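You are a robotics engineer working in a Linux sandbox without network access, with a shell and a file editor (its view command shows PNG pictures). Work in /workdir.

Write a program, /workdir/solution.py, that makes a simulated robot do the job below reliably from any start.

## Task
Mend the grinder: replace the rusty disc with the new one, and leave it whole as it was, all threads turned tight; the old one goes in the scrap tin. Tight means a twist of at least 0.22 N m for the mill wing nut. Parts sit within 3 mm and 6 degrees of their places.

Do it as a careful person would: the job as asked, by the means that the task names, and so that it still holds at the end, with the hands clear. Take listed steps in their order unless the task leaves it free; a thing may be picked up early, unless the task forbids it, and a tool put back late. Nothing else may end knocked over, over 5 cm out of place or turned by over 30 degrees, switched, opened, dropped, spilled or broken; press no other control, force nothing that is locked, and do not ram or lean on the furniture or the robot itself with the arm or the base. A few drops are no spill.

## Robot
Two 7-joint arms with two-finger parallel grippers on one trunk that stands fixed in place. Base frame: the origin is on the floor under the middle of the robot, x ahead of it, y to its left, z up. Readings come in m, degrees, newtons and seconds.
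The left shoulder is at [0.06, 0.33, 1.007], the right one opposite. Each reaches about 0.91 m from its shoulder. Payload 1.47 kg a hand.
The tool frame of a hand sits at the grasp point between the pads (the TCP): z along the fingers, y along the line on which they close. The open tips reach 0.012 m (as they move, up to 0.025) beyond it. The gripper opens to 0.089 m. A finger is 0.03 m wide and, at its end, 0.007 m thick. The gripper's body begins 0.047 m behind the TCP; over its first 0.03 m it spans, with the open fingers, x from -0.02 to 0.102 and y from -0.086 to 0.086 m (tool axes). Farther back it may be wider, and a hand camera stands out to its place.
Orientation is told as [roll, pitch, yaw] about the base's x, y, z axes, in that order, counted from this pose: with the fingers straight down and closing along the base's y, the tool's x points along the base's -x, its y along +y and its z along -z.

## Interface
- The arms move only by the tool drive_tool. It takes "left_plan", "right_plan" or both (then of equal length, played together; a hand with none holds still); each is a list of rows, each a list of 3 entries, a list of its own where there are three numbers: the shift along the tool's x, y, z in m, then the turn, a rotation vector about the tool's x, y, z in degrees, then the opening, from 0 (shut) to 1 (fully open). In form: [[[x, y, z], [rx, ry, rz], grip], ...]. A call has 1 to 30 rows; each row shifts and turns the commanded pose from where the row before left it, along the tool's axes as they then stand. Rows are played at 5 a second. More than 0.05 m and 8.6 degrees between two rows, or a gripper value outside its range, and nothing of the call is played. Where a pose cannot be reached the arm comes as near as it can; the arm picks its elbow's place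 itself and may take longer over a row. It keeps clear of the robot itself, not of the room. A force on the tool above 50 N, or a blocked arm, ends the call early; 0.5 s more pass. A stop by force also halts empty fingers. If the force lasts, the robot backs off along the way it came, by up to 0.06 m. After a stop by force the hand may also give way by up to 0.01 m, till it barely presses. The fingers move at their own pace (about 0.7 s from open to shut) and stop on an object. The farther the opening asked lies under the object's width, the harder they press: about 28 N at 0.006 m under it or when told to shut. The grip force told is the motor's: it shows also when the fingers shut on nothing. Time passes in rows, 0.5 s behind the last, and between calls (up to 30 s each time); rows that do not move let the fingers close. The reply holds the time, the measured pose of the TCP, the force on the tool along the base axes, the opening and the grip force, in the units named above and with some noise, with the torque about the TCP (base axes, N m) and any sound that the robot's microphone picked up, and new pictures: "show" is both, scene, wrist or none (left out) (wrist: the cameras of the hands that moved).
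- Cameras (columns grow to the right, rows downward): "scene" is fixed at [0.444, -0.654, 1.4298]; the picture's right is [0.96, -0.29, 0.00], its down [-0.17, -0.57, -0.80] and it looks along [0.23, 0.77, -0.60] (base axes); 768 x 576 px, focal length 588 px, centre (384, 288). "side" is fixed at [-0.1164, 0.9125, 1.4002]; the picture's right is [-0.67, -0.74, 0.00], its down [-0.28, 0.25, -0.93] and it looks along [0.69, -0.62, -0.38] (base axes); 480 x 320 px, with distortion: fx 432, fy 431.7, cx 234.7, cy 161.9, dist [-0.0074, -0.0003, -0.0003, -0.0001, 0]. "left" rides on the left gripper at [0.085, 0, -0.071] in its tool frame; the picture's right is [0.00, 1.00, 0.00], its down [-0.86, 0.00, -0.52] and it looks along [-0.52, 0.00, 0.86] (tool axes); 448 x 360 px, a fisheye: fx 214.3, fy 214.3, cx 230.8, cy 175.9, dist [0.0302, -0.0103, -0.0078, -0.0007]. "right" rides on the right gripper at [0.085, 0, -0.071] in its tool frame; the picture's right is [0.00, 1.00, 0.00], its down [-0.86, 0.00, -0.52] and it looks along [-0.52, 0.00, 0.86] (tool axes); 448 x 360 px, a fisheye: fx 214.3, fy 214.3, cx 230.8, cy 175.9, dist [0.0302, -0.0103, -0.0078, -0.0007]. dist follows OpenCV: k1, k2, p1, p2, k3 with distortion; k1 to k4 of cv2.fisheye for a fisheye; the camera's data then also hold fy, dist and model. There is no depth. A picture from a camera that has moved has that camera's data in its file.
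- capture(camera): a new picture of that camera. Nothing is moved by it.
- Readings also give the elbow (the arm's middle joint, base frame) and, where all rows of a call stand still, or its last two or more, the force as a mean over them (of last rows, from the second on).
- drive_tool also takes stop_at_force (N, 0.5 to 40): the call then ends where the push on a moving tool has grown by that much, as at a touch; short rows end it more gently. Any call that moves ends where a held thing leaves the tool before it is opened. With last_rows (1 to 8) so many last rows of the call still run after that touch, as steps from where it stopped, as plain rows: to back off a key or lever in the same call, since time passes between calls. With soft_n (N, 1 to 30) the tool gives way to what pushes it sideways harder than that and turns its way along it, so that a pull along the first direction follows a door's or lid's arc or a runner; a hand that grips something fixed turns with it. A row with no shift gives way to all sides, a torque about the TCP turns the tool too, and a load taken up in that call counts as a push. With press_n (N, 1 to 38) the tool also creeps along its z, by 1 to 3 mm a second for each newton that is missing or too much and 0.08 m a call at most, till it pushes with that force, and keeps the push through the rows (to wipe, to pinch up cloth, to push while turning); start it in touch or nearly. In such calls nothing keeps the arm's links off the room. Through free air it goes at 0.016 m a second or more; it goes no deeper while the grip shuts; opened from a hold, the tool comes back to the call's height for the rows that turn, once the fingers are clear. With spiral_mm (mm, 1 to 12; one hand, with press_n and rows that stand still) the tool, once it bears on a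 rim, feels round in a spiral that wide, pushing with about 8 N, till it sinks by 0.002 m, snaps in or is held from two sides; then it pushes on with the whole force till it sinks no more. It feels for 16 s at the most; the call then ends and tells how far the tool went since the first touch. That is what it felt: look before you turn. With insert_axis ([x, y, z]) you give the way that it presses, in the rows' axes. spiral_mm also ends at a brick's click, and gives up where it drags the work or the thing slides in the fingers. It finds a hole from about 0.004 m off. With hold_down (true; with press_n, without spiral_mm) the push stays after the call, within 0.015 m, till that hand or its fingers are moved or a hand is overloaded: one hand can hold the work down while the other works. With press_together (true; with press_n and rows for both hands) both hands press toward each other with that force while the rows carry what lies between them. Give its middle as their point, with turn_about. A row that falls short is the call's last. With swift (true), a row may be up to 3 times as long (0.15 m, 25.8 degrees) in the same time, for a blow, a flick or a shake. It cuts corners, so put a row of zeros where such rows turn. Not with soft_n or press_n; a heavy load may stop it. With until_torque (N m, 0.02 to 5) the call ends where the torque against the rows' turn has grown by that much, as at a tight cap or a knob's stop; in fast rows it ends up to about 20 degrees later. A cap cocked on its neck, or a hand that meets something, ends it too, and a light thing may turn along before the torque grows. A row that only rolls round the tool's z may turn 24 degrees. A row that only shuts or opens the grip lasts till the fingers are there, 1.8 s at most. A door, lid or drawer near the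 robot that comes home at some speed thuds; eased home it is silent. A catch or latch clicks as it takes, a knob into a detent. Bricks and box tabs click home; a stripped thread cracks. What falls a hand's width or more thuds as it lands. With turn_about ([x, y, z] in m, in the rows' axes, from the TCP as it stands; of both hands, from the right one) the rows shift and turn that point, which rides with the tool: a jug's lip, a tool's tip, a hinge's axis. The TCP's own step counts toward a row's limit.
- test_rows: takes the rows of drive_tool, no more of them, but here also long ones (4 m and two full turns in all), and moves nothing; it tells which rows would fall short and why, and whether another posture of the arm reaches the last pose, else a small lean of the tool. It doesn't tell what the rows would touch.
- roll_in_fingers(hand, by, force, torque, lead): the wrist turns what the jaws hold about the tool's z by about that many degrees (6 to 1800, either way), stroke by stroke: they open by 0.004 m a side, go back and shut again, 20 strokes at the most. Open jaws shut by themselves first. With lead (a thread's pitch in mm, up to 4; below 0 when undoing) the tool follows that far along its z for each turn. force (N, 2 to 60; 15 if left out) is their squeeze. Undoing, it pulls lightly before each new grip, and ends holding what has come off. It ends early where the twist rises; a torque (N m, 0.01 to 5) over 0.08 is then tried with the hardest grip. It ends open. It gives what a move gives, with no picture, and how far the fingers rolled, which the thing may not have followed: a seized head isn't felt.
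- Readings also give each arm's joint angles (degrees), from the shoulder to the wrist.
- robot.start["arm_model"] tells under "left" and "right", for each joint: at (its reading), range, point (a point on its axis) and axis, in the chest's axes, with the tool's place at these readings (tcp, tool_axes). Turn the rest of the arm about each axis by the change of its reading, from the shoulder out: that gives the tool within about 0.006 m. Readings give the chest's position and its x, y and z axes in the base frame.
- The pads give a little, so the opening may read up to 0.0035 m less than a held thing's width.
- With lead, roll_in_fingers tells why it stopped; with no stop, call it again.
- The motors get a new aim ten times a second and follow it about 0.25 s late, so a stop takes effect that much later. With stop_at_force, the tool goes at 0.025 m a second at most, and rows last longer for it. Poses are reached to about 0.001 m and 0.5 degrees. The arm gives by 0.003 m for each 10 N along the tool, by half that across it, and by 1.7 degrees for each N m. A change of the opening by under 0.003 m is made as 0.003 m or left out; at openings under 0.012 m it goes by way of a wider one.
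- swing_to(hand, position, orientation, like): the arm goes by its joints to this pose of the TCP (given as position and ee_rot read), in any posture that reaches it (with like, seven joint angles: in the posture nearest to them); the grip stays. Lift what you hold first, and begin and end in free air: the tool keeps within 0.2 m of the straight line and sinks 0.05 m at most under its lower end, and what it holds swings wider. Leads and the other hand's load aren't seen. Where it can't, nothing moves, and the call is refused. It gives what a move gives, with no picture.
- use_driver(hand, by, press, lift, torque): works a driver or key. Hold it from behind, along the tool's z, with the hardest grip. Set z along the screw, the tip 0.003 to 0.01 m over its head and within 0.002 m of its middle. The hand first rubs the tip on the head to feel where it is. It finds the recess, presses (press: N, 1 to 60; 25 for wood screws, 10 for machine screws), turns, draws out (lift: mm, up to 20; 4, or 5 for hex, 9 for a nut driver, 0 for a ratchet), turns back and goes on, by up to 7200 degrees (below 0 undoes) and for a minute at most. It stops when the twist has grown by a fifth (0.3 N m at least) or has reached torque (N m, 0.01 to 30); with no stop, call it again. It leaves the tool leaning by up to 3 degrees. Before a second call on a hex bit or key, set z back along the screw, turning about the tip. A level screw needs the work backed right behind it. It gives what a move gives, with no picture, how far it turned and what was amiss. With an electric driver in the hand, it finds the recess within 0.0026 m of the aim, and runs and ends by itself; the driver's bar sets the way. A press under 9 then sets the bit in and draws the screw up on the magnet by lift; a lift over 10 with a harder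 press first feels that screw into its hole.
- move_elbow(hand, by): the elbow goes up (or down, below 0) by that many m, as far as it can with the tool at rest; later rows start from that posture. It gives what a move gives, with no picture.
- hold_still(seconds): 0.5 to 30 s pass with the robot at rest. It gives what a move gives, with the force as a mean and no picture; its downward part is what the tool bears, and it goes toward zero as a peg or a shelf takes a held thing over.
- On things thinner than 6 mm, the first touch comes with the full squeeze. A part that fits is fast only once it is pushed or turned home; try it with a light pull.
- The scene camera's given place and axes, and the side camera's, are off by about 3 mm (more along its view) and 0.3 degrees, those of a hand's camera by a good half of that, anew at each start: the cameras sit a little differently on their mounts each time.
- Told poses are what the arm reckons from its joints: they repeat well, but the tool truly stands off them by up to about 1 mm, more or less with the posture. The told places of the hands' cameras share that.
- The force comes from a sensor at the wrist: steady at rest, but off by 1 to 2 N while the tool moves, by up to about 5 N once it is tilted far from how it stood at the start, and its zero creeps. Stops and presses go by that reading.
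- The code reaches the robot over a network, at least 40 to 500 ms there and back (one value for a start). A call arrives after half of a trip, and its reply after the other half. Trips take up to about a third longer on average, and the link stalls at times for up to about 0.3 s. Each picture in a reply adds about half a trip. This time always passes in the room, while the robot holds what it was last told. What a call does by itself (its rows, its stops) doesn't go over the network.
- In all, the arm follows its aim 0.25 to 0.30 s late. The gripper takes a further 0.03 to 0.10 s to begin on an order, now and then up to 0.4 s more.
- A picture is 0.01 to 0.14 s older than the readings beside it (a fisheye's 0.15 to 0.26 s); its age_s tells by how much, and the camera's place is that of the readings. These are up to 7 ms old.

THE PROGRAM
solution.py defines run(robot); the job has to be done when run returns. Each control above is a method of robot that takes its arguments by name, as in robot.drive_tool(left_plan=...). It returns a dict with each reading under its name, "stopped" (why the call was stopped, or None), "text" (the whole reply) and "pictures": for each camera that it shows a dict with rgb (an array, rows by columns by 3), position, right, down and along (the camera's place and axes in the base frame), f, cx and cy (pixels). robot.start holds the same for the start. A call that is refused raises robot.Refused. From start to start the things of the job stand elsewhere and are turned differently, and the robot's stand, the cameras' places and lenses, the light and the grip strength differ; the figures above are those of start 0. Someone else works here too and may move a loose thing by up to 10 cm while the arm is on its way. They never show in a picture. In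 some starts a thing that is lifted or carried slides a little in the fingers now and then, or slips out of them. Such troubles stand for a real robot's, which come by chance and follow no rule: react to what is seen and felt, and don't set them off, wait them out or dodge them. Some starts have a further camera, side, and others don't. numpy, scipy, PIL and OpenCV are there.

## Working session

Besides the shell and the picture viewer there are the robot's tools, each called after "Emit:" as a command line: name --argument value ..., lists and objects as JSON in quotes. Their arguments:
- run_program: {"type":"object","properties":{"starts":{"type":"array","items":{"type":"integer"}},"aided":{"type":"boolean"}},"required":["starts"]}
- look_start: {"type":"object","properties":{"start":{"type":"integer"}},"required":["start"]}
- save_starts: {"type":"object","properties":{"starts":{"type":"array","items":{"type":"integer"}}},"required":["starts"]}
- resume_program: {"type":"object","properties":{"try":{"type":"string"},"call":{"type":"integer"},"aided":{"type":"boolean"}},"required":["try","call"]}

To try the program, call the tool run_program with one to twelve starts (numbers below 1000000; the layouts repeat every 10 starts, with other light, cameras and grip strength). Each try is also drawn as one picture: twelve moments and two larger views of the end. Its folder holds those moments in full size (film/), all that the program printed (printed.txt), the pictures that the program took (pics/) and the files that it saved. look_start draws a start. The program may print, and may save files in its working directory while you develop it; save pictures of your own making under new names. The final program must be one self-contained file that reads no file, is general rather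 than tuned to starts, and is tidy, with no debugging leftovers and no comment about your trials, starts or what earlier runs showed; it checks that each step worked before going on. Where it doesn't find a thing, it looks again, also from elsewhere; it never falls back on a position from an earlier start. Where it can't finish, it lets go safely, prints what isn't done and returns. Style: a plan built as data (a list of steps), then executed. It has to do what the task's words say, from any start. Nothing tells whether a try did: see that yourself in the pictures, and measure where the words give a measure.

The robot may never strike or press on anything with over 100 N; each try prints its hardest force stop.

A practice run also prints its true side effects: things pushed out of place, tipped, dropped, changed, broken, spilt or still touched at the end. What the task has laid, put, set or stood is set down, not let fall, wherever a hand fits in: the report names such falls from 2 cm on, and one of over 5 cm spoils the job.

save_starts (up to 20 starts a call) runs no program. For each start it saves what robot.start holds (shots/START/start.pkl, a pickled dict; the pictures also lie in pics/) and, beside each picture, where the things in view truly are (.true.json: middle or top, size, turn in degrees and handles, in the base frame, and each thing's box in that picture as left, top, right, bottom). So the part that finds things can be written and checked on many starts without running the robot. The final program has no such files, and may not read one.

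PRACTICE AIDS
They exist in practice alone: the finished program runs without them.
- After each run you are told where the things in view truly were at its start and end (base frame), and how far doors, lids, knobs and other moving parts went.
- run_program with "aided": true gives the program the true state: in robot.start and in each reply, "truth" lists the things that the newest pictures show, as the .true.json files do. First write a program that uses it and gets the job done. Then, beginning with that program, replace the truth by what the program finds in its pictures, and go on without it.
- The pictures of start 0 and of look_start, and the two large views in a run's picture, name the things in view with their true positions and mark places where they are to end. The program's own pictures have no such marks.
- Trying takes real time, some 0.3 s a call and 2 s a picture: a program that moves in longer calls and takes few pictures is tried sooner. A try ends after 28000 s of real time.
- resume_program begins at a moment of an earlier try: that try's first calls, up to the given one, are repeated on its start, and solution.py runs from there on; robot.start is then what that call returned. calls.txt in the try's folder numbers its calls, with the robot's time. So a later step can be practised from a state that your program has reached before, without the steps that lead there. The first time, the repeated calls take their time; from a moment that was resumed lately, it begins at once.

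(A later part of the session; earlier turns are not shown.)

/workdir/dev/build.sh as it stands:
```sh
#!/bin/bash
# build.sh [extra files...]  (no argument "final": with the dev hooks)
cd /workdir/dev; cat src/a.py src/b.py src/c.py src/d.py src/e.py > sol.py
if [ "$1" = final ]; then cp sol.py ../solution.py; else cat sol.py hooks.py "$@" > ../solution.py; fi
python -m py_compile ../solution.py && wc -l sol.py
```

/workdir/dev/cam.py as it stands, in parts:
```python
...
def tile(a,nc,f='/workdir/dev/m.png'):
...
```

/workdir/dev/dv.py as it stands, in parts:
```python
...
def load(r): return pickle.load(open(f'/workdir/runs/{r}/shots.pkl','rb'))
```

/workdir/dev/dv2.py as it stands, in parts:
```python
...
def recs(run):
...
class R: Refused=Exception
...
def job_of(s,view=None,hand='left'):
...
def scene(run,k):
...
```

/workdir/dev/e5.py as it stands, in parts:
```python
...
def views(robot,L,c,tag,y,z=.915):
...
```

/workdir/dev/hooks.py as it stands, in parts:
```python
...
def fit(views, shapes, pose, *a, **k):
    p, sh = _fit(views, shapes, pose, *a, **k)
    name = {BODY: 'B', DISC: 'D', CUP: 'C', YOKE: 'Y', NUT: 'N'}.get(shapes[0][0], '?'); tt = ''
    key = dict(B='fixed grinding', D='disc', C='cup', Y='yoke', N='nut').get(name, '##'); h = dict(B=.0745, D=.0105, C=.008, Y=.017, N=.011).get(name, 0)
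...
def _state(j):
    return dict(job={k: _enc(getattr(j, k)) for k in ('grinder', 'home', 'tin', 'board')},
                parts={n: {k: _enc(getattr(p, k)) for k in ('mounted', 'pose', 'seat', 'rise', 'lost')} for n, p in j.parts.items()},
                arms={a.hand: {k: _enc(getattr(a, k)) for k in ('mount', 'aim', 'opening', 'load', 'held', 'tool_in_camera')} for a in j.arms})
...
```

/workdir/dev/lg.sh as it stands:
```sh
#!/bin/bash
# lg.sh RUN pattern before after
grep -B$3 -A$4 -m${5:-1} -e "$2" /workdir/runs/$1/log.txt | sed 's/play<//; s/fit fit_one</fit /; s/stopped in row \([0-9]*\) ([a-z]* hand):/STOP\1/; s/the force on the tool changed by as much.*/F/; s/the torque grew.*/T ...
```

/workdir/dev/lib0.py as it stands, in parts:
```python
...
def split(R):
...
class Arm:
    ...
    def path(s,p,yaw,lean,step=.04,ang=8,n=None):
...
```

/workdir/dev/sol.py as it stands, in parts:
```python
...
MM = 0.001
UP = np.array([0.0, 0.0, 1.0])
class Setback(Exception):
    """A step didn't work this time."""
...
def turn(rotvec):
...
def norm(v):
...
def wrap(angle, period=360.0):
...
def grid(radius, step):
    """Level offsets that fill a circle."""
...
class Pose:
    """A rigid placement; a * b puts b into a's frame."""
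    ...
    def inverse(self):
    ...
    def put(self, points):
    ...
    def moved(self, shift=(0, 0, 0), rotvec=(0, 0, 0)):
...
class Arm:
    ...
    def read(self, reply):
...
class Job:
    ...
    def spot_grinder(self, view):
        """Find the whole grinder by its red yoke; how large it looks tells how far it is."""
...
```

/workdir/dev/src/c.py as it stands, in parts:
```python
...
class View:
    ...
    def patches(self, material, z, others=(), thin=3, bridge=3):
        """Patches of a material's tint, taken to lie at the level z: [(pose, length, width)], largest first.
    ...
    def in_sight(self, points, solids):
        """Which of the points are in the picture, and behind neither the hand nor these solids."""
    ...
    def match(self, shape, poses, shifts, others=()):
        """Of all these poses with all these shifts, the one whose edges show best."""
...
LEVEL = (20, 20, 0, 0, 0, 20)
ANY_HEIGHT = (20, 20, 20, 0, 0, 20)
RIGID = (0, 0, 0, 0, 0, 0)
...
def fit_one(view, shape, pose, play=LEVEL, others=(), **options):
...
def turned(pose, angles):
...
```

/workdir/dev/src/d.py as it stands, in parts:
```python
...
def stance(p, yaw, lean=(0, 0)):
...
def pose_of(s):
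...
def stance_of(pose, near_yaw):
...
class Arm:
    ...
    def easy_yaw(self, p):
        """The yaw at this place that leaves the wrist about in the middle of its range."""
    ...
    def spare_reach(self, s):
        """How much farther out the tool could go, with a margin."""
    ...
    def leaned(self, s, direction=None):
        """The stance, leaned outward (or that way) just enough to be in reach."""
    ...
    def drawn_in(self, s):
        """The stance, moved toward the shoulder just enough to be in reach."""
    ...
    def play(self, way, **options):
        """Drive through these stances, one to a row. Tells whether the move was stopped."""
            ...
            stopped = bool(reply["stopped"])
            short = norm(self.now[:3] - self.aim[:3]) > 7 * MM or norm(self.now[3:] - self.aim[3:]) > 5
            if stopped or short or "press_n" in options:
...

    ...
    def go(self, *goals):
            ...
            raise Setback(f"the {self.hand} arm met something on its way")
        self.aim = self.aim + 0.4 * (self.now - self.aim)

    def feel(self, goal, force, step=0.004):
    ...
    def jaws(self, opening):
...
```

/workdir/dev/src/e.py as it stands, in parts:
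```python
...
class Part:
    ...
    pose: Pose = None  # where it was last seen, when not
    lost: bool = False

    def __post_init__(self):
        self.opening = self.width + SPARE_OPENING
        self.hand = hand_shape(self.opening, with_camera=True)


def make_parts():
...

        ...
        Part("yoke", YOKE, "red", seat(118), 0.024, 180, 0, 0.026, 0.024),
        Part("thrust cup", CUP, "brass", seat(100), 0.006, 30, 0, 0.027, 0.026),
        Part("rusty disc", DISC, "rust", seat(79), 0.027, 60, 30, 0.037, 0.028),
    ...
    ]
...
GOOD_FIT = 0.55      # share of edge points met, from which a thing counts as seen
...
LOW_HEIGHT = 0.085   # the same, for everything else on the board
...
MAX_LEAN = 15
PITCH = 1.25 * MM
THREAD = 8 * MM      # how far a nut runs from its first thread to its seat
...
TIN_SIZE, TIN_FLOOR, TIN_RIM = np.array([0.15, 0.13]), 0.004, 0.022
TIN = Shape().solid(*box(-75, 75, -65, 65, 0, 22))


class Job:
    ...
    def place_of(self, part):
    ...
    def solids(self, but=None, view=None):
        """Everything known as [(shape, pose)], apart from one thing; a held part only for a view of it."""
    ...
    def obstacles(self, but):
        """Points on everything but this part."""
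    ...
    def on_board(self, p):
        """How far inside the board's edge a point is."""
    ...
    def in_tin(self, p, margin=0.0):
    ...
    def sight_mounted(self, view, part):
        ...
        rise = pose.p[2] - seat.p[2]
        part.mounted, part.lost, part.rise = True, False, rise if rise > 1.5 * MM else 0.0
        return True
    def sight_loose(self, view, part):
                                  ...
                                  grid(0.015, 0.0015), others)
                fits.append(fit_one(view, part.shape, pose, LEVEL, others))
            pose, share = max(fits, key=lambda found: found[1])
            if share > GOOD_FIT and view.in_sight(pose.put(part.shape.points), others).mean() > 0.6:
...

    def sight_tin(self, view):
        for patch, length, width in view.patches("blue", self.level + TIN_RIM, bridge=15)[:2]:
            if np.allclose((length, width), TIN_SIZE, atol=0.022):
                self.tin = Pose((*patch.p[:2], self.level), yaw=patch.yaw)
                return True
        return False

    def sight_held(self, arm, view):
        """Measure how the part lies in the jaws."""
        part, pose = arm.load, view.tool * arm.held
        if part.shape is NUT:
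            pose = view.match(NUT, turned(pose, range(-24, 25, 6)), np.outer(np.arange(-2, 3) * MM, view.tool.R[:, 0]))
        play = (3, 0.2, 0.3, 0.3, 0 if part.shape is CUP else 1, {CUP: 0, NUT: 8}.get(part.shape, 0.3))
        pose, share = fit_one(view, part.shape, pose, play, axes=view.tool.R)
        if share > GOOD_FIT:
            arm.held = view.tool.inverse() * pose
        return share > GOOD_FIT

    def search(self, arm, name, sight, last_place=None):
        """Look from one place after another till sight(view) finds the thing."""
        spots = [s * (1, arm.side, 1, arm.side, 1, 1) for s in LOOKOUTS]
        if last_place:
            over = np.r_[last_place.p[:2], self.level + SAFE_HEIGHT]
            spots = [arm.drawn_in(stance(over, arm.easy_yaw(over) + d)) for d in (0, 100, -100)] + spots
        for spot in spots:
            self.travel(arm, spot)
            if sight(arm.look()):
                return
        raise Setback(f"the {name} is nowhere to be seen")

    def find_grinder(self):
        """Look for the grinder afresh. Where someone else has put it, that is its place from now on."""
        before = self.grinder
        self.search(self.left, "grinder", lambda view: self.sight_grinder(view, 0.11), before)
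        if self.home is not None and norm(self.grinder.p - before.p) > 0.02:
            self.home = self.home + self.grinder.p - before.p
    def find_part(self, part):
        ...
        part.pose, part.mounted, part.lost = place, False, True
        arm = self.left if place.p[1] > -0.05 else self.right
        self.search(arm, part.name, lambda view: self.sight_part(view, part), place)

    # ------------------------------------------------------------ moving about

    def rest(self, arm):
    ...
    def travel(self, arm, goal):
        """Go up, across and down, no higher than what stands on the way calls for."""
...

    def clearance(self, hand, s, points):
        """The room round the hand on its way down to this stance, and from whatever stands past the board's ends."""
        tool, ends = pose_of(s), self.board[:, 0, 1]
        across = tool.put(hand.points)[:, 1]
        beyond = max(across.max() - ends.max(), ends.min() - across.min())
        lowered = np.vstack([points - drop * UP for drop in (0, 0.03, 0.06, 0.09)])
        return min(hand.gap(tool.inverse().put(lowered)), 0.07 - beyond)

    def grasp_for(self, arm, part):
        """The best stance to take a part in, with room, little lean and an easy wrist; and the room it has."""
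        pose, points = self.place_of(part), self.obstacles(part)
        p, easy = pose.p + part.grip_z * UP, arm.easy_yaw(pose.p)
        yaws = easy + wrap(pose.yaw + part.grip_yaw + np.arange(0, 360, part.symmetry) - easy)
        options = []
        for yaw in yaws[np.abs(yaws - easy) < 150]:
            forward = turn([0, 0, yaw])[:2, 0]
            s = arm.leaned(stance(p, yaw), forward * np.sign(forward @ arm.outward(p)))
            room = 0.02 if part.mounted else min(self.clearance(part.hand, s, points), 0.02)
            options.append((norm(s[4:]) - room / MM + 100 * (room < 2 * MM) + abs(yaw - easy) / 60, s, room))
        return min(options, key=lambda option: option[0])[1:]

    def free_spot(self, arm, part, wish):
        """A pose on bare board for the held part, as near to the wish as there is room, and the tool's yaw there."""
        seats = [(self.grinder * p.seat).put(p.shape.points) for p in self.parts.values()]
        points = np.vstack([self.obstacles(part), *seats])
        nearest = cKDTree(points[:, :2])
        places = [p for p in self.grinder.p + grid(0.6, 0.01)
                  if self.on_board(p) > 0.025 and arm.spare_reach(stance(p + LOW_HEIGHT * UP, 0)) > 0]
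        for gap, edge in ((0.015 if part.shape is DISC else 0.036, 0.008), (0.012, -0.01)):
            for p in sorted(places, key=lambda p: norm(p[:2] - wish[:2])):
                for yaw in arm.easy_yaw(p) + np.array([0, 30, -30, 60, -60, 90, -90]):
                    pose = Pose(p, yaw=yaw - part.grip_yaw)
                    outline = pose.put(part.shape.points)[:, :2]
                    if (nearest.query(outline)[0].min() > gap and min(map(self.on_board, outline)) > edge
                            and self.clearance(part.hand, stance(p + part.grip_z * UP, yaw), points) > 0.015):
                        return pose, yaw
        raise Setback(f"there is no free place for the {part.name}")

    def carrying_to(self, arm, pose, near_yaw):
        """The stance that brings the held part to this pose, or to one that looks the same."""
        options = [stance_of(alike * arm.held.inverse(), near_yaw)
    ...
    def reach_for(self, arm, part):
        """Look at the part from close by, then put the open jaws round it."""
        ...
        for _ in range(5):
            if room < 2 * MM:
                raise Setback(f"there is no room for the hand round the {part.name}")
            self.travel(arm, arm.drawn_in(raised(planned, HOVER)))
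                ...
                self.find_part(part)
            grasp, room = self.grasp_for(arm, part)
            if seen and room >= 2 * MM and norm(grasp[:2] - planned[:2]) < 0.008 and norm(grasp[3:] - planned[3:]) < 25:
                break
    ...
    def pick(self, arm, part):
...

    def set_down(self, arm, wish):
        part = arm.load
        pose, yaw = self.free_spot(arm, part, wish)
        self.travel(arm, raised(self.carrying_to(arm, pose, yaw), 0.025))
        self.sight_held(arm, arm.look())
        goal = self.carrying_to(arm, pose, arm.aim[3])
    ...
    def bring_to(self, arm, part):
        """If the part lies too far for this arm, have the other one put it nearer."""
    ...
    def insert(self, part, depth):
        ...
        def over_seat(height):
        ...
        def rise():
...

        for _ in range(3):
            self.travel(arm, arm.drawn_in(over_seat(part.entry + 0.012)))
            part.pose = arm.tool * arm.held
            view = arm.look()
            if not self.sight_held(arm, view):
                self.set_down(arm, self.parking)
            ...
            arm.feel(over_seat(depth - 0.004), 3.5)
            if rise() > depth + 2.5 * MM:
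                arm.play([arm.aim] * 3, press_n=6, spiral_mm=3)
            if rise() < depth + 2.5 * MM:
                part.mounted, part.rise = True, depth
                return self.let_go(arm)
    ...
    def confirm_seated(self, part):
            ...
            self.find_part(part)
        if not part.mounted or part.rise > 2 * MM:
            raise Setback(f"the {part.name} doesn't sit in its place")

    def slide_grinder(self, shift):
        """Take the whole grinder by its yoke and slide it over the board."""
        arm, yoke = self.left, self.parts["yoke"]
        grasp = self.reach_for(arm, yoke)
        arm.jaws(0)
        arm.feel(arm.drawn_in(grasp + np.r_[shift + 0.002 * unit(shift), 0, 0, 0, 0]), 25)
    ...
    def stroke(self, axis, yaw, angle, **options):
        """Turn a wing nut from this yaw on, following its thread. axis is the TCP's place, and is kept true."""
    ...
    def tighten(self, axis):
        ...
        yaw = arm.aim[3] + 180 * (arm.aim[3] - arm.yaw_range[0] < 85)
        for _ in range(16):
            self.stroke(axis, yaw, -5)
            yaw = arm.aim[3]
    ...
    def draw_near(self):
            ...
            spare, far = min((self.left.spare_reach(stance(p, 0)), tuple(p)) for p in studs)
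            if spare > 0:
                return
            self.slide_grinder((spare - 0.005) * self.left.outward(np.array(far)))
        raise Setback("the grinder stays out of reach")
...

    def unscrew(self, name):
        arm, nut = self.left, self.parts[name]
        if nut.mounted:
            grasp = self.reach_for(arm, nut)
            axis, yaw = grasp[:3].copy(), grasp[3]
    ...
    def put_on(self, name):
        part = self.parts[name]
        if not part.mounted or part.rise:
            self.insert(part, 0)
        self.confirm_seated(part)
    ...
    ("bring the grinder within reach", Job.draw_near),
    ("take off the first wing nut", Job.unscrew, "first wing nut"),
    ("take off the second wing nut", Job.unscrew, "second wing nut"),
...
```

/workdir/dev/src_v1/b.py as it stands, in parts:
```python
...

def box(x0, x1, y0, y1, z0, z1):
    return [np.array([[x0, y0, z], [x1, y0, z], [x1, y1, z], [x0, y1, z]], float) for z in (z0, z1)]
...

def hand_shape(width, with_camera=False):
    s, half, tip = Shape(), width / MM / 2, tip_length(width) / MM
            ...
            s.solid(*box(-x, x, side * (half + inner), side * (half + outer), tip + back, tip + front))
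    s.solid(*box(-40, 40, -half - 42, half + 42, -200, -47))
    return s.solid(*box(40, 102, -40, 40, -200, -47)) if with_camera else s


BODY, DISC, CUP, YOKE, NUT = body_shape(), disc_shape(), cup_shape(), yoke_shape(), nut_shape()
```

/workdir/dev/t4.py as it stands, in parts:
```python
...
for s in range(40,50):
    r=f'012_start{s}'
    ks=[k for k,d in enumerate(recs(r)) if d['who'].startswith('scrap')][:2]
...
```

View /workdir/dev/m.png

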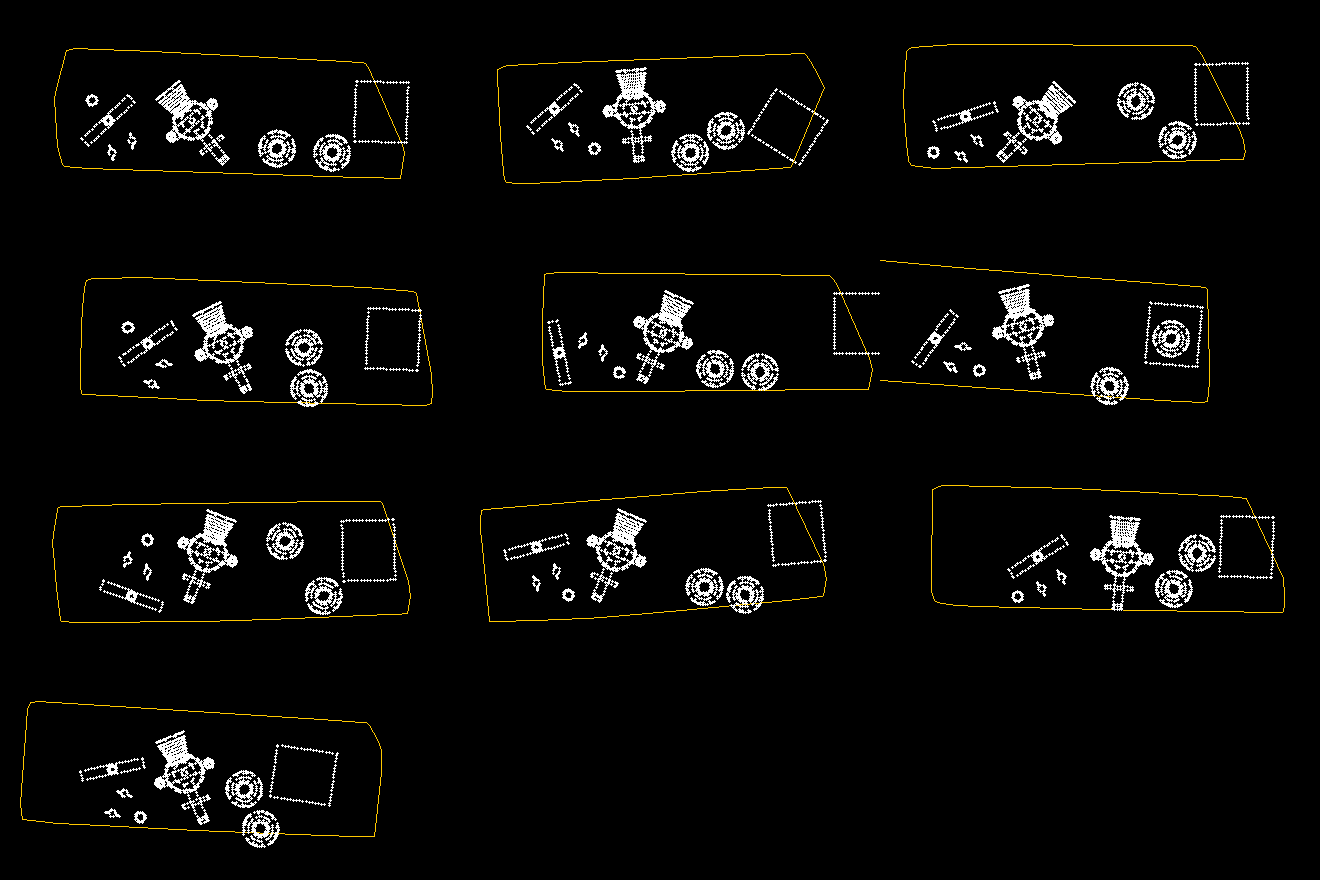

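```bash
cd /workdir/dev && grep -h -e '===' -e '!!!' ../runs/012_start47/log.txt | head -40; ./lg.sh 012_start47 '!!!' 12 6; cat ../runs/012_start47/printed.txt | tail -20
```

```text
=== find the grinder, the new disc and the scrap tin (t=0, call 0)
=== measure the grinder (t=7, call 3)
=== bring the grinder within reach (t=26, call 12)
=== take off the first wing nut (t=39, call 21)
=== take off the second wing nut (t=174, call 88)
=== take off the yoke (t=311, call 155)
=== take off the thrust cup (t=334, call 168)
=== take off the rusty disc (t=357, call 181)
=== put on the new disc (t=381, call 194)
=== put on the thrust cup (t=405, call 209)
!!! Setback there is no room for the hand round the thrust cup
=== put on the thrust cup (t=412, call 212)
!!! Setback there is no room for the hand round the thrust cup
=== put on the thrust cup (t=414, call 213)
!!! Setback there is no room for the hand round the thrust cup
=== put on the thrust cup (t=415, call 214)
!!! Setback there is no room for the hand round the thrust cup
205 400s l go<insert n2 [723.9 308.1 877.5] y157 e[-0.0 0.5 -0.1][-0.2 -0.0 0.2] F[0.1 0.1 -2.6] T0.00 w28.0 
206 402s l feel<insert n9 [723.8 307.9 846.6] y156 e[-0.1 0.3 4.0][-0.2 -0.1 0.1] F[0.3 0.0 -1.9] T-0.01 w28.0 STOP9 F
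207 404s l jaws<let_go n1 [723.9 307.9 846.8] y157 e[0.1 0.0 0.2][0.0 0.0 0.1] F[0.4 0.1 0.0] T-0.01 w45.5 
208 405s l go<let_go n2 [724.4 307.5 879.4] y157 e[0.6 -0.4 0.8][0.0 0.0 0.1] F[0.2 0.2 0.1] T-0.01 w45.5 
209 LOOK 24 confirm_seated<put_on<run
    fit sight_grinder<sight_part B [724.0 307.5 730.7] y-113.2 t0.0 share 0.82 moved [0.2 0.1 0.0] ERR [-0.0 0.5 1.2] y-0.2 t0
    fit sight_mounted<sight_part D [724.0 307.8 809.9] y-112.4 t0.0 share 0.72 moved [0.1 0.3 0.2] ERR [0.0 -0.2 1.4] y1.6 t0
=== put on the thrust cup (t=405, call 209)
210 411s l go<travel n21 [614.0 427.3 789.0] y251 e[-1.2 -1.2 -0.7][0.2 -0.1 -0.1] F[0.2 0.1 0.1] T-0.01 w42.7 
211 LOOK 25 reach_for<pick<insert
    fit sight_loose<sight_part C [625.6 418.9 730.7] y-109.1 t0.0 share 0.02 moved [-0.0 0.9 0.0] ERR [-70.4 17.9 0.7] y-0.0 t0
    fit sight_loose<sight_part C [696.4 401.7 730.7] y118.9 t0.0 share 0.72 moved [0.2 -0.6 0.0] ERR [0.4 0.7 0.7] y0.0 t0
!!! Setback there is no room for the hand round the thrust cup
--- recover
212 412s l go<let_go n2 [614.6 427.6 821.7] y251 e[-0.1 -0.4 0.3][0.1 0.1 0.0] F[-0.1 0.1 -0.1] T0.00 w42.7 
=== put on the thrust cup (t=412, call 212)
!!! Setback there is no room for the hand round the thrust cup
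--- recover
213 414s l go<let_go n2 [614.2 427.5 852.9] y251 e[-0.5 -0.3 -0.6][0.1 0.0 0.0] F[0.2 0.2 0.0] T0.00 w42.7 
put on the thrust cup: there is no room for the hand round the thrust cup
put on the thrust cup: there is no room for the hand round the thrust cup
put on the thrust cup: there is no room for the hand round the thrust cup
put on the thrust cup: there is no room for the hand round the thrust cup
Not done: put on the thrust cup; put on the yoke; screw the first wing nut tight; screw the second wing nut tight; put the rusty disc in the scrap tin; slide the grinder back to its place; take the hands clear
```

```bash
cd /workdir/dev && cat > t5.py <<'EOF'
from dv2 import *
import glob,os
for p in sorted(glob.glob('../runs/01*')):
    r=os.path.basename(p)
    if not os.path.exists(p+'/views.pkl'): continue
    L=open(p+'/log.txt').read().split('\n')
    o=[l.strip()[:150] for l in L if 'fit' in l and ('sight_loose<sight_part' in l or 'sight_grinder' in l) and 'ERR' in l and norm(np.array([float(x) for x in l.split('ERR [')[1].split(']')[0].split()])[:2])>8]
    print(r,len(o)); 
    for l in o[:3]: print('   ',l)
EOF
python t5.py; python - <<'EOF'
import pickle
d=pickle.load(open('/workdir/shots/0/start.pkl','rb'))
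print(d.keys()); 
import json
print(json.load(open('/workdir/shots/0/pics/000_scene.true.json')) if 0 else '')
EOF
ls ../shots/0 ../shots/0/pics
```

```text
011_start30 0
011_start33 12
    fit fit_one<sight_grinder<reach_for B [689.7 183.7 728.6] y-61.2 t0.0 share 0.12 moved [-0.1 1.0 0.0] ERR [74.7 -11.3 -0.9] y78.8 t0
    fit fit_one<sight_grinder<search B [601.6 246.7 728.6] y-79.0 t0.0 share 0.18 moved [2.6 0.2 0.0] ERR [-13.4 51.7 -0.9] y61.0 t0
    fit fit_one<sight_grinder<search B [608.8 118.4 728.6] y-81.0 t0.0 share 0.26 moved [-1.2 1.2 0.0] ERR [-6.2 -76.6 -0.9] y59.0 t0
011_start36 13
    fit fit_one<sight_grinder<reach_for B [720.2 229.2 730.3] y-114.7 t0.0 share 0.23 moved [-0.3 -0.2 0.0] ERR [12.2 -2.8 0.8] y10.3 t0
    fit fit_one<sight_grinder<reach_for B [703.5 234.5 730.3] y-130.3 t0.0 share 0.11 moved [-1.0 0.4 0.0] ERR [-11.5 -98.5 0.8] y113.7 t0
    fit fit_one<sight_grinder<search B [675.9 333.4 730.3] y-84.0 t0.0 share 0.22 moved [-0.1 0.6 0.0] ERR [-39.1 0.4 0.8] y160.0 t0
011_start39 0
012_start40 0
012_start41 0
012_start42 0
012_start43 1
    fit fit_one<sight_loose<sight_part N [689.4 393.3 730.5] y-121.7 t0.0 share 0.03 moved [0.7 3.2 0.0] ERR [-33.6 -43.7 0.5] y-66.7 t0
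012_start44 0
012_start45 0
012_start46 0
012_start47 1
    fit fit_one<sight_loose<sight_part C [625.6 418.9 730.7] y-109.1 t0.0 share 0.02 moved [-0.0 0.9 0.0] ERR [-70.4 17.9 0.7] y-0.0 t0
012_start48 0
012_start49 0
dict_keys(['stopped', 'text', 't', 'left_position', 'left_ee_rot', 'left_wrist_force', 'left_wrist_torque', 'left_width', 'left_grip_force', 'left_joint angles', 'left_elbow', 'right_position', 'right_ee_rot', 'right_wrist_force', 'right_wrist_torque', 'right_width', 'right_grip_force', 'right_joint angles', 'right_elbow', 'chest position', 'chest axes', 'pictures', 'arm_model'])

../shots/0:
pics
start.pkl

../shots/0/pics:
000_left.json
000_left.png
000_left.true.json
000_right.json
000_right.png
000_right.true.json
000_scene.json
000_scene.png
000_scene.true.json
000_side.json
000_side.png
000_side.true.json
```

```bash
cd /workdir/dev && rm -rf src_v2 && cp -r src src_v2 && python - <<'EOF'
import re
def sub(path, old, new):
    s=open(path).read(); assert s.count(old)==1,(path,s.count(old),old[:60]); open(path,'w').write(s.replace(old,new))
b,d,e='src/b.py','src/d.py','src/e.py'
sub(b,'''def box(x0''','''def rounded(a, b, r, z):
    corners = circle(r, z, n=16)
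    return corners + np.sign(corners) * [a - r, b - r, 0]


def box(x0''')
sub(b,'''    s.solid(*box(-40, 40, -half - 42, half + 42, -200, -47))
''','''    s.solid(*box(-21, 40, -half - 42, half + 42, -200, -47)).solid(*box(-46, 40, -46, 46, -200, -77))
''')
sub(b,'''yoke_shape(), nut_shape()
''','''yoke_shape(), nut_shape()
TIN = Shape(2.5).solid(rounded(75, 65, 11, 19), rounded(75, 65, 11, 22), "t")  # its rim
''')
sub(d,'> 7 * MM or','> 10 * MM or')
sub(d,'''        self.aim = self.aim + 0.4 * (self.now - self.aim)
''','''        miss = self.now - self.aim  # a small one is mostly chance, a large one is not
        self.aim = self.aim + miss * (1.0 if norm(miss[:3]) > 2.5 * MM else 0.4)
''')
sub(e,'''TIN = Shape().solid(*box(-75, 75, -65, 65, 0, 22))
''','')
sub(e,'''    lost: bool = False
''','''    spot: Pose = None  # a place on the board that is kept free for it
    lost: bool = False
''')
sub(e,'''        self.hand = hand_shape(self.opening, with_camera=True)
''','''        self.hand = hand_shape(self.opening, with_camera=True)
        self.upright_hold = pose_of(stance(self.grip_z * UP, self.grip_yaw)).inverse()
''')
sub(e,'0.006, 30, 0, 0.027, 0.026','0.006, 15, 0, 0.027, 0.026')
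sub(e,'rise if rise > 1.5 * MM else 0.0','rise if rise > SEATED else 0.0')
sub(e,'''PITCH = 1.25''','''MIN_ROOM = 2 * MM
SEATED = 3 * MM
PITCH = 1.25''')
sub(e,'''                fits.append(fit_one(view, part.shape, pose, LEVEL, others))
''','''                pose, share = fit_one(view, part.shape, pose, LEVEL if view.mount.any() else NEAR_LEVEL, others)
                fits.append((Pose((*pose.p[:2], z), pose.R), share))
''')
sub('src/c.py','''ANY_HEIGHT = ''','''NEAR_LEVEL = (20, 20, 2, 0, 0, 20)
ANY_HEIGHT = ''')
s=open(e).read()
def between(s,a,b,new):
    i=s.index(a);j=s.index(b,i);return s[:i]+new+s[j:]
s=between(s,'    def sight_tin(','    def search(','''    def sight_tin(self, view):
        others = self.solids(view=view)
        for patch, length, _ in view.patches("blue", self.level + TIN_RIM, bridge=15)[:2]:
            seeds = turned(Pose((*patch.p[:2], self.level), yaw=patch.yaw), (-4, 0, 4, 86, 90, 94))
            pose, share = fit_one(view, TIN, view.match(TIN, seeds, grid(0.04, 0.003), others), NEAR_LEVEL, others)
            if length > 0.08 and share > 0.7 and view.in_sight(pose.put(TIN.points), others).mean() > 0.35:
                self.tin = Pose((*pose.p[:2], self.level), pose.R)
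                return True
        return False

    def sight_held(self, arm, view):
        """Measure how the part lies in the jaws.

        On a small part a slide down the fingers looks like a shift across them; if large, it is taken for a slide.
        """
        shape, axes, before = arm.load.shape, view.tool.R, view.tool * arm.held
        poses = turned(before, range(-24, 25, 6)) if shape is NUT else [before]
        turns = {CUP: (0.3, 0, 0), NUT: (0.3, 1, 8)}.get(shape, (0.3, 1, 0.3))

        def measure(across, down):
            shifts = np.meshgrid(across * np.linspace(-1, 1, 9), np.linspace(-4, 4, 11), down * np.linspace(0, 2, 5))
            pose = view.match(shape, poses, np.stack(shifts, -1).reshape(-1, 3) * MM @ axes.T)
            return fit_one(view, shape, pose, (across, 1.5, down, *turns), axes=axes)

        small = shape in (CUP, NUT)
        pose, share = measure(3, 0.1 if small else 3)
        if small and (share < 0.7 or abs((pose.p - before.p) @ axes[:, 0]) > 1.8 * MM):
            slid, slid_share = measure(0.3, 3)
            if slid_share > share - 0.05:
                pose, share = slid, slid_share
        if share > GOOD_FIT:
            arm.held = view.tool.inverse() * pose
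        return share > GOOD_FIT

''')
s=between(s,'    def clearance(','    def carrying_to(','''    def clearance(self, hand, s, points):
        """The room round the hand on its way down to this stance, and from whatever stands past the board's ends."""
        tool, ends = pose_of(s), self.board[:, 0, 1]
        across = tool.put(hand.points)[:, 1]
        beyond = max(across.max() - ends.max(), ends.min() - across.min())
        near = np.vstack([points[norm(points[:, :2] - s[:2]) < 0.16], s[:3] - UP])
        lowered = np.vstack([near - drop * UP for drop in (0, 0.03, 0.06, 0.09, 0.12)])
        return min(hand.gap(tool.inverse().put(lowered)), 0.07 - beyond)

    def grasp_for(self, arm, part, planned=None):
        """The best stance to take a part in, with room, little lean and an easy wrist; and the room it has."""
        pose, points = self.place_of(part), self.obstacles(part)
        p, easy = pose.p + part.grip_z * UP, arm.easy_yaw(pose.p)
        yaws = easy + wrap(pose.yaw + part.grip_yaw + np.arange(0, 360, part.symmetry) - easy)
        options = []
        for yaw in yaws[np.abs(yaws - easy) < 160]:
            forward = turn([0, 0, yaw])[:2, 0]
            outward = forward * np.sign(forward @ arm.outward(p))
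            least = norm(arm.leaned(stance(p, yaw), outward)[4:])
            for lean in [least] + [k for k in range(-28, 29, 7) if not part.mounted and (k > least or not least)]:
                s = stance(p + corner_dip(lean) * UP, yaw, lean * outward)
                effort = abs(lean) + abs(yaw - easy) / 60 + (0 if planned is None else norm(s[3:] - planned[3:]) / 3)
                if lean == least or arm.spare_reach(s) > 0:
                    options.append((effort, s))
        best = (np.inf, None, None)
        for effort, s in sorted(options, key=lambda option: option[0]):
            if effort - 20 < best[0]:
                room = 0.02 if part.mounted else min(self.clearance(part.hand, s, points), 0.02)
                cost = effort - room / MM + 100 * (room < MIN_ROOM)
                best = min(best, (cost, s, room), key=lambda option: option[0])
        return best[1:]

    def free_spot(self, arm, part, wish):
        """A pose on bare board for a part, as near to the wish as there is room, and the tool's yaw there."""
        kept = [p.spot.put(p.shape.points) for p in self.parts.values() if p.spot and p is not part]
        seats = [(self.grinder * p.seat).put(p.shape.points) for p in self.parts.values()]
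        points = np.vstack([self.obstacles(part), *seats, *kept])
        nearest = cKDTree(points[:, :2])
        hold = (arm.held if arm.load is part else part.upright_hold).inverse()
        places = [p for p in self.grinder.p + grid(0.6, 0.01) if self.on_board(p) > 0.025 and not self.in_tin(p)
                  and arm.spare_reach(stance(p + LOW_HEIGHT * UP, 0)) > 0]
        for gap, edge, room in ((0.015 if part.shape is DISC else 0.036, 0.008, 0.015), (0.012, -0.01, 0.015),
                                (0.006, -0.025, 0.006)):
            for p in sorted(places, key=lambda p: norm(p[:2] - wish[:2])):
                for yaw in arm.easy_yaw(p) + np.array([0, 30, -30, 60, -60, 90, -90]):
                    pose = Pose(p, yaw=yaw - part.grip_yaw)
                    outline = pose.put(part.shape.points)[:, :2]
                    if nearest.query(outline)[0].min() > gap and min(map(self.on_board, outline)) > edge:
                        s = stance_of(pose * hold, yaw)
                        if arm.spare_reach(s) > 0 and self.clearance(part.hand, s, points) > room:
                            return pose, yaw
        raise Setback(f"there is no free place for the {part.name}")

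''')
open(e,'w').write(s)
sub(b,'''def hand_shape(''','''def corner_dip(lean):
    """How much lower a corner of the finger tips gets when the hand leans about the line on which they close."""
    a = np.radians(abs(lean))
    return MM * (15 * np.sin(a) - 24.9 * (1 - np.cos(a)))


def hand_shape(''')
sub(e,'''            if room < 2 * MM:
                raise''','''            if room < MIN_ROOM:
                raise''')
sub(e,'''            grasp, room = self.grasp_for(arm, part)
            if seen and room >= 2 * MM and''','''            grasp, room = self.grasp_for(arm, part, planned)
            if seen and room >= MIN_ROOM and''')
sub(e,'''    def set_down(self, arm, wish):
        part = arm.load
        pose, yaw = self.free_spot(arm, part, wish)
''','''    def set_down(self, arm, wish):
        part = arm.load
        pose, yaw = self.free_spot(arm, part, wish)
        part.spot = None
''')
sub(e,'''            if rise() > depth + 2.5 * MM:
                arm.play([arm.aim] * 3, press_n=6, spiral_mm=3)
            if rise() < depth + 2.5 * MM:
''','''            if rise() > home:
                arm.play([arm.aim] * 3, press_n=6, spiral_mm=3)
            if rise() < home:
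''')
sub(e,'''        arm = self.left
        self.bring_to(arm, part)
        self.pick(arm, part)

''','''        arm, home = self.left, depth + min(part.entry - depth - 0.003, 0.006)
        if not arm.load:
            self.draw_near()
        self.bring_to(arm, part)
        self.pick(arm, part)

''')
sub(e,'''        for _ in range(3):
            self.travel(arm, arm.drawn_in(over_seat(''','''        for _ in range(3):
            if arm.spare_reach(over_seat(part.entry + 0.004)) < -0.005:
                self.set_down(arm, self.parking)
                raise Setback(f"the {part.name} couldn't be brought over its seat")
            self.travel(arm, arm.drawn_in(over_seat(''')
sub(e,'part.rise > 2 * MM:\n            raise','part.rise:\n            raise')
sub(e,'''        """Take the whole grinder by its yoke and slide it over the board."""
        arm, yoke = self.left, self.parts["yoke"]
        grasp = self.reach_for(arm, yoke)
''','''        """Take the whole grinder by its yoke, or else by its disc, and slide it over the board."""
        arm = self.left
        handles = [part for part in self.parts.values() if part.mounted and part.shape in (YOKE, DISC)]
        if not handles:
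            raise Setback("the grinder has nothing on it to pull it by")
        grasp = self.reach_for(arm, handles[0])
''')
sub(e,'''        for _ in range(16):
            self.stroke(axis, yaw, -5)''','''        for _ in range(25):
            self.stroke(axis, yaw, -3)''')
sub(e,'''            if spare > 0:
                return
            self.slide_grinder((spare - 0.005)''','''            if spare > -0.003:
                return
            self.slide_grinder((spare - 0.005)''')
sub(e,'''    def unscrew(self, name):
        arm, nut = self.left, self.parts[name]
        if nut.mounted:
''','''    def keep_spots(self):
        """Share out the bare board, the large parts first."""
        if self.arm_for_tin() is self.right:
            disc = self.parts["rusty disc"]
            disc.spot = self.free_spot(self.left, disc, self.right.shoulder)[0]
        yoke = self.parts["yoke"]
        yoke.spot = self.free_spot(self.left, yoke, self.parking)[0]

    def unscrew(self, name):
        arm, nut = self.left, self.parts[name]
        if nut.mounted:
            self.draw_near()
''')
sub(e,'''    ("take off the first wing nut"''','''    ("choose places for the parts", Job.keep_spots),
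    ("take off the first wing nut"''')
EOF
sed -i "s/for k in ('mounted', 'pose', 'seat', 'rise', 'lost')/for k in ('mounted', 'pose', 'seat', 'rise', 'lost', 'spot')/; s/CUP: 'C', YOKE: 'Y', NUT: 'N'}/CUP: 'C', YOKE: 'Y', NUT: 'N', TIN: 'T'}/" hooks.py; sed -i 's/N=NUT)/N=NUT,T=TIN)/' dv2.py; ./build.sh
cat > t3.py <<'EOF'
from dv2 import *
import time
KEY=dict(D='disc',C='cup',Y='yoke',N='nut');H=dict(D=.0105,C=.008,Y=.017,N=.011)
t0=time.time()
for s in range(40,50):
    r=f'012_start{s}';o=[]
    for k,d in enumerate(recs(r)):
        for f in d['fits'][:1]:
            if 'sight_held' in f[5]:
                d,v,j=scene(r,k);a=getattr(j,d['hand']);h0=a.held;ok=j.sight_held(a,v);p=v.tool*a.held
                q=p.put([0,0,H[f[0]]]);t=min([t for t in d['truth'] if KEY[f[0]] in t['name']],key=lambda t:norm(q-t['centre']))
                e=v.tool.R.T@(q-t['centre']-(0,0,j.level-.73))*1e3
                o.append(f"{f[0]}{'' if d['hand']=='left' else 'r'}{'' if ok else '!'} dz{(a.held.p-h0.p)[2]*1e3:.0f} e{e[0]:.1f},{e[1]:.1f},{e[2]:.1f}|")
    print(s,''.join(o))
print(time.time()-t0)
EOF
python t3.py
```

```text
1277 sol.py
40 N dz0 e0.3,0.9,-0.3|N dz0 e0.1,0.2,-0.0|Y dz4 e-0.7,0.6,0.5|C dz0 e0.2,0.6,-0.1|D dz0 e0.7,0.6,0.5|D dz-0 e0.2,0.5,-0.6|C dz0 e0.8,1.0,-0.7|Y dz1 e-0.2,0.2,0.3|N dz0 e0.5,-0.1,0.2|N dz0 e0.1,-0.3,0.8|Dr dz0 e-2.6,-0.9,0.1|
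41 N dz0 e0.2,0.6,0.5|N dz5 e-1.1,0.8,1.3|Y dz2 e-0.5,-0.2,0.1|C dz0 e0.9,0.8,-0.1|D dz0 e0.8,-0.4,-0.2|D dz-0 e1.5,0.1,-0.5|C dz0 e0.6,0.6,0.3|Y dz1 e-0.5,0.3,0.9|N dz0 e-0.2,0.5,-0.6|N dz0 e-0.2,-0.4,-0.4|Dr dz3 e-2.2,-1.0,2.8|
42 N dz0 e-0.7,-1.0,0.0|N dz0 e1.6,-0.3,-1.4|Y dz0 e-0.3,-1.0,0.4|C dz0 e0.5,-0.9,-0.4|
43 N dz0 e-1.3,-0.5,1.8|N dz-0 e-0.7,0.6,0.5|Y dz-0 e-0.6,-0.1,-0.0|C dz0 e0.5,-0.8,0.4|D dz-0 e-0.5,0.1,-0.1|D dz-0 e0.1,0.3,-0.1|C dz0 e-0.2,-0.1,1.1|Y dz3 e-1.1,0.6,0.9|Y dz2 e0.1,0.2,0.6|Y dz2 e-0.7,0.1,0.1|N dz0 e-1.9,0.8,1.8|N dz-0 e-0.9,0.4,0.5|Dr dz0 e1.3,-0.3,0.1|
44 N dz0 e-0.1,0.3,0.2|N dz0 e1.4,0.4,0.2|Y dz-0 e-0.6,0.1,1.0|C dz0 e0.5,0.6,0.4|D dz-0 e0.4,0.4,-0.2|D dz-0 e0.9,0.4,0.6|C dz0 e0.7,-0.1,0.5|Y dz0 e-0.6,-0.1,1.0|N dz0 e0.1,0.1,0.2|N dz0 e0.1,-0.2,0.1|Dr dz2 e0.6,0.0,2.5|
45 N dz-0 e-1.5,1.4,0.4|N dz0 e-0.6,1.7,0.2|Y dz0 e1.4,1.4,1.0|C dz0 e-0.8,1.7,0.4|D dz-0 e0.6,2.0,0.6|D dz-0 e0.4,2.3,-0.2|C dz0 e-0.1,2.4,1.1|Y dz1 e1.7,-0.3,0.4|N dz0 e1.9,-0.4,-0.0|N dz0 e1.9,0.3,-0.1|
46 N dz0 e-0.4,0.6,0.4|N dz0 e0.6,0.5,0.2|Y dz-0 e-0.8,-0.0,0.8|C dz0 e-0.4,0.2,-0.0|D dz-0 e0.5,0.2,-0.2|D dz-0 e0.7,-0.3,0.4|D dz-1 e0.2,-0.2,-0.7|D dz-0 e0.8,-0.1,-0.1|C dz0 e-0.1,0.7,0.9|Y dz0 e-1.0,0.1,0.6|N dz-1 e0.3,0.3,-0.7|N dz-1 e0.7,-0.2,-1.5|N dz0 e-0.5,0.1,0.6|N dz0 e-1.3,-0.2,0.3|N dz0 e-0.2,0.1,0.9|N dz0 e-0.7,0.3,0.0|N dz0 e-1.0,0.1,-0.3|N dz0 e-1.0,0.7,0.6|
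47 N dz0 e0.2,-0.2,0.7|N dz-1 e0.8,-0.0,0.0|Y dz4 e0.3,0.1,0.6|C dz0 e0.6,-0.3,1.0|D dz0 e0.8,-0.3,0.2|D dz-0 e-0.1,0.0,-0.0|
48 N dz0 e-0.1,0.9,0.3|N dz0 e0.1,0.9,0.2|Y dz-0 e0.2,-0.6,0.0|C dz0 e0.1,-0.1,0.1|D dz0 e0.6,-0.7,0.3|D dz-0 e1.1,0.1,0.4|C dz0 e0.7,0.2,0.4|Y dz1 e-0.7,1.2,0.8|N dz0 e-0.2,0.2,0.1|N dz0 e-0.4,0.5,0.1|Dr dz0 e1.3,-1.7,0.4|
49 N dz0 e-1.0,0.5,1.1|N dz0 e-1.6,-0.3,0.4|Y dz-0 e-0.8,0.4,0.4|C dz0 e-0.3,-0.3,0.3|D dz-0 e0.6,0.8,-0.3|D dz-0 e0.6,0.5,-0.6|C dz0 e-0.3,0.1,0.6|Y dz0 e0.4,-0.0,0.3|N dz0 e0.8,0.2,0.4|N dz0 e0.2,0.0,1.0|
9.133956670761108
```

```bash
cd /workdir/dev && cat > t4.py <<'EOF'
from dv2 import *
import sol,time
_f=sol.fit_one;S=[]
def f(*a,**k):
    r=_f(*a,**k);S.append(r[1]);return r
sol.fit_one=f
for s in range(40,50):
    r=f'012_start{s}';o=[];R_=recs(r)
    T=[t for d in R_ for t in (d['truth'] or []) if t['name']=='scrap tin'][0];c=T.get('top',T.get('centre'))
    for k,d in enumerate(R_):
        if k<2 or 'scrap' in d['who'] or k in (10,20):
            d,v,j=scene(r,k)
            if j.grinder is None: j.spot_grinder(v)
            if j.grinder is None: continue
            S.clear();ok=j.sight_tin(v)
            o.append(f"{k}{d['hand'][0]}:"+(f"{S[-1]:.2f}({(j.tin.p[0]-c[0])*1e3:.0f},{(j.tin.p[1]-c[1])*1e3:.0f},{wrap(j.tin.yaw-T['yaw'],180):.0f})" if ok else 'no'+','.join(f'{x:.2f}' for x in S)))
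    print(s,*o)
EOF
python t4.py
```

```text
40 0l:0.98(-4,4,-90) 1l:no 10l:no 20l:no 42r:1.00(-2,3,-90) 43r:0.93(-2,1,-90) 44r:0.93(-3,1,-90) 45r:1.00(-3,1,90) 46r:0.95(-3,1,90) 47r:0.99(-3,1,-90)
41 0l:0.96(-0,3,90) 1l:no 10l:no 20l:no0.39 40r:no0.29 42r:no0.10 44r:no 46r:no0.11 47r:0.93(-1,0,90) 48r:0.95(-2,1,90)
42 0l:0.97(1,2,-90) 1l:no 10l:no
43 0l:0.97(0,5,-89) 1l:no 10l:no 20l:no0.71 43r:no1.00 44r:0.95(1,1,-90) 45r:1.00(1,1,-89) 46r:0.91(-0,-1,-90) 47r:0.95(0,1,-89) 48r:1.00(1,1,-90)
44 0l:no0.00 1r:0.99(1,1,-90) 10l:no 20l:no 37r:no 38r:0.99(-0,-0,-90) 39r:1.00(-0,-0,-90) 40r:0.93(0,-1,-90) 41r:0.97(-1,-0,-90) 42r:1.00(-0,-0,-90) 43r:0.94(0,-1,-90) 44r:0.97(-0,-0,-90) 45r:1.00(-1,-0,-90) 46r:0.94(0,-1,-89) 47r:1.00(-0,-0,-90) 48r:1.00(-0,-0,-90) 49r:0.93(0,-0,-90) 50r:0.98(-0,-0,-90) 51r:0.99(-0,-0,-90) 52r:0.94(0,-1,-89) 53r:0.96(-0,-0,-90) 54r:1.00(-0,-0,-90) 55r:0.94(-0,-1,-90) 56r:0.98(-0,-0,-90) 57r:1.00(0,-0,-90) 58r:0.94(0,-1,-90) 59r:0.97(-0,-0,-90) 60r:0.99(-0,-1,-90) 61r:0.93(0,-1,-90) 62r:0.98(-0,-0,-90) 63r:1.00(-0,-1,-90) 64r:0.94(0,-1,-90) 65r:0.98(-0,-0,-90) 66r:1.00(-0,-0,-90) 67r:0.94(0,-0,-89) 68r:0.97(0,-0,-90) 69r:1.00(0,-0,-90) 70r:0.94(0,-1,-89) 71r:0.97(-0,-1,-90) 72r:1.00(-0,-1,-90) 73r:0.94(0,-1,-89) 74r:0.96(-0,-0,-90) 75r:1.00(-0,-0,-90) 76r:0.94(0,-1,-89) 77r:0.97(-0,-0,-90) 78r:1.00(-0,-0,-90) 79r:0.94(0,-1,-90) 80r:0.96(-0,-0,-90) 81r:1.00(0,-0,-90) 82r:0.94(0,-1,-90) 83r:0.98(-0,-0,-90) 84r:1.00(-0,-0,-90) 85r:0.95(0,-1,-90)
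45 0l:0.96(-1,0,90) 1l:no 10l:no0.29,0.30 19l:1.00(-1,-3,89) 20l:0.98(-1,-3,90)
46 0l:0.98(0,3,-90) 1l:no 10l:no 20l:no
47 0l:0.96(0,7,-90) 1l:no 10l:no 20l:no
48 0l:0.98(-0,4,-89) 1l:no 10l:no 20l:no0.00 38r:0.87(-17,8,-89) 39r:no0.37 40r:0.85(-18,7,-89) 41r:no0.39 42r:0.88(-15,7,-89) 43r:0.96(1,3,-90) 44r:0.98(1,3,-90)
49 0l:1.00(0,-1,89) 1l:no 10l:no 19l:0.98(-0,-0,89) 20l:1.00(-1,-0,90)
```

```bash
cd /workdir/dev && python - <<'EOF'
def sub(path, old, new):
    s=open(path).read(); assert s.count(old)==1,(path,s.count(old),old[:60]); open(path,'w').write(s.replace(old,new))
sub('src/e.py','''(-4, 0, 4, 86, 90, 94))
            pose, share = fit_one(view, TIN, view.match(TIN, seeds, grid(0.04, 0.003), others), NEAR_LEVEL, others)
''','''(-4, 0, 4, 86, 90, 94))
            pose = view.match(TIN, seeds + [self.tin] * (self.tin is not None), grid(0.04, 0.003), others)
            pose, share = fit_one(view, TIN, pose, NEAR_LEVEL, others)
''')
sub('src/e.py','share > 0.7 and view.in_sight(pose.put(TIN','share > 0.8 and view.in_sight(pose.put(TIN')
EOF
./build.sh; cat > t6.py <<'EOF'
from dv2 import *
import glob,time,sol
rng=np.random.default_rng(0);ims=[]
W=float(sys.argv[1]);N=int(sys.argv[2])
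Job.parking=property(lambda s:s.grinder.p+(-.05,W,0))
stat={}
for s in range(40,50):
    st=[pickle.load(open(f,'rb')) for f in glob.glob(f'../runs/012_start{s}/state_*.pkl')];st=[x for x in st if x['step']==3 and x['ok']][0]
    j=job_of(st);L=j.left;t0=time.time()
    j.keep_spots()
    names=list(j.parts)[:5]
    if j.arm_for_tin() is L: names.pop();j.parts['rusty disc'].mounted=False
    for n in names:
        q=j.parts[n];q.mounted=False;L.load=q;L.held=q.upright_hold
        q.pose,yaw=j.free_spot(L,q,j.right.shoulder if 'rusty' in n else j.parking);L.load=None;q.spot=None
    t1=time.time();o=[]
    im=np.zeros((200,440,3),np.uint8);px=lambda P:np.stack([(0.75-P[...,1])/.0025,(1.0-P[...,0])/.0025],-1).astype(np.int32)
    cv2.polylines(im,[px(j.board[:,0])],True,(255,200,0))
    for u in px(j.obstacles(None)): cv2.circle(im,tuple(map(int,u)),1,(255,255,255),-1)
    for n in ['new disc','thrust cup','yoke','first wing nut','second wing nut']:
        q=j.parts[n];p0=q.pose;g,room=j.grasp_for(L,q);o.append(f'{norm(g[4:]):.0f}/{room*1e3:.0f}')
        tree=cKDTree(j.obstacles(q)[:,:2]);k=0
        while k<N:
            a=rng.uniform(0,6.283);d=rng.uniform(.04,.1);q.pose=p0.moved((d*np.cos(a),d*np.sin(a),0),(0,0,rng.uniform(-15,15)))
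            ol=q.pose.put(q.shape.points)[:,:2]
            if tree.query(ol)[0].min()<.015 or j.on_board(q.pose.p)<.015 or j.in_tin(q.pose.p): continue
            k+=1;g,room=j.grasp_for(L,q);arm=L
            if norm(g[4:])>MAX_LEAN and L.spare_reach(stance(g[:3],0))<-.05: 
                g2,r2=j.grasp_for(j.right,q)
                if norm(g2[4:])<norm(g[4:]): g,room,arm=g2,r2,j.right
            res='noroom' if room<MIN_ROOM else ('far' if norm(g[4:])>30 else 'lean' if norm(g[4:])>15 else 'ok')+('R' if arm is j.right else '')
            stat.setdefault(n,{}).setdefault(res,0);stat[n][res]+=1
            if res!='ok': cv2.circle(im,tuple(map(int,px(q.pose.p))),3,(255,0,0) if res[0] in 'nf' else (0,255,0),-1)
        q.pose=p0;q.mounted=True
    print(s,*o,round(t1-t0,1),round((time.time()-t1)/5/max(N,1),2));ims.append(im)
print(stat);tile(ims,3)
EOF
python t6.py 0.15 20
```

```text
1278 sol.py
40 0/20 0/20 0/17 0/9 0/20 1.0 0.04
41 0/20 0/18 0/16 0/20 0/20 1.2 0.02
42 2/20 0/11 0/20 0/20 0/15 8.6 0.07
43 0/20 0/20 0/17 0/20 0/20 2.4 0.01
44 0/20 0/17 0/17 0/14 0/20 1.0 0.01
45 0/20 0/20 0/17 0/20 0/16 0.9 0.02
46 8/20 0/18 0/17 0/20 0/20 0.9 0.01
47 0/20 0/20 0/17 0/7 0/20 1.0 0.01
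48 10/15 0/18 0/17 0/15 0/20 1.1 0.01
49 0/20 0/16 0/17 0/20 0/20 0.9 0.01
{'new disc': {'ok': 170, 'lean': 16, 'leanR': 7, 'okR': 6, 'far': 1}, 'thrust cup': {'lean': 11, 'ok': 189}, 'yoke': {'ok': 153, 'lean': 10, 'noroom': 37}, 'first wing nut': {'ok': 185, 'lean': 5, 'noroom': 8, 'far': 2}, 'second wing nut': {'ok': 171, 'lean': 4, 'noroom': 23, 'okR': 2}}
```

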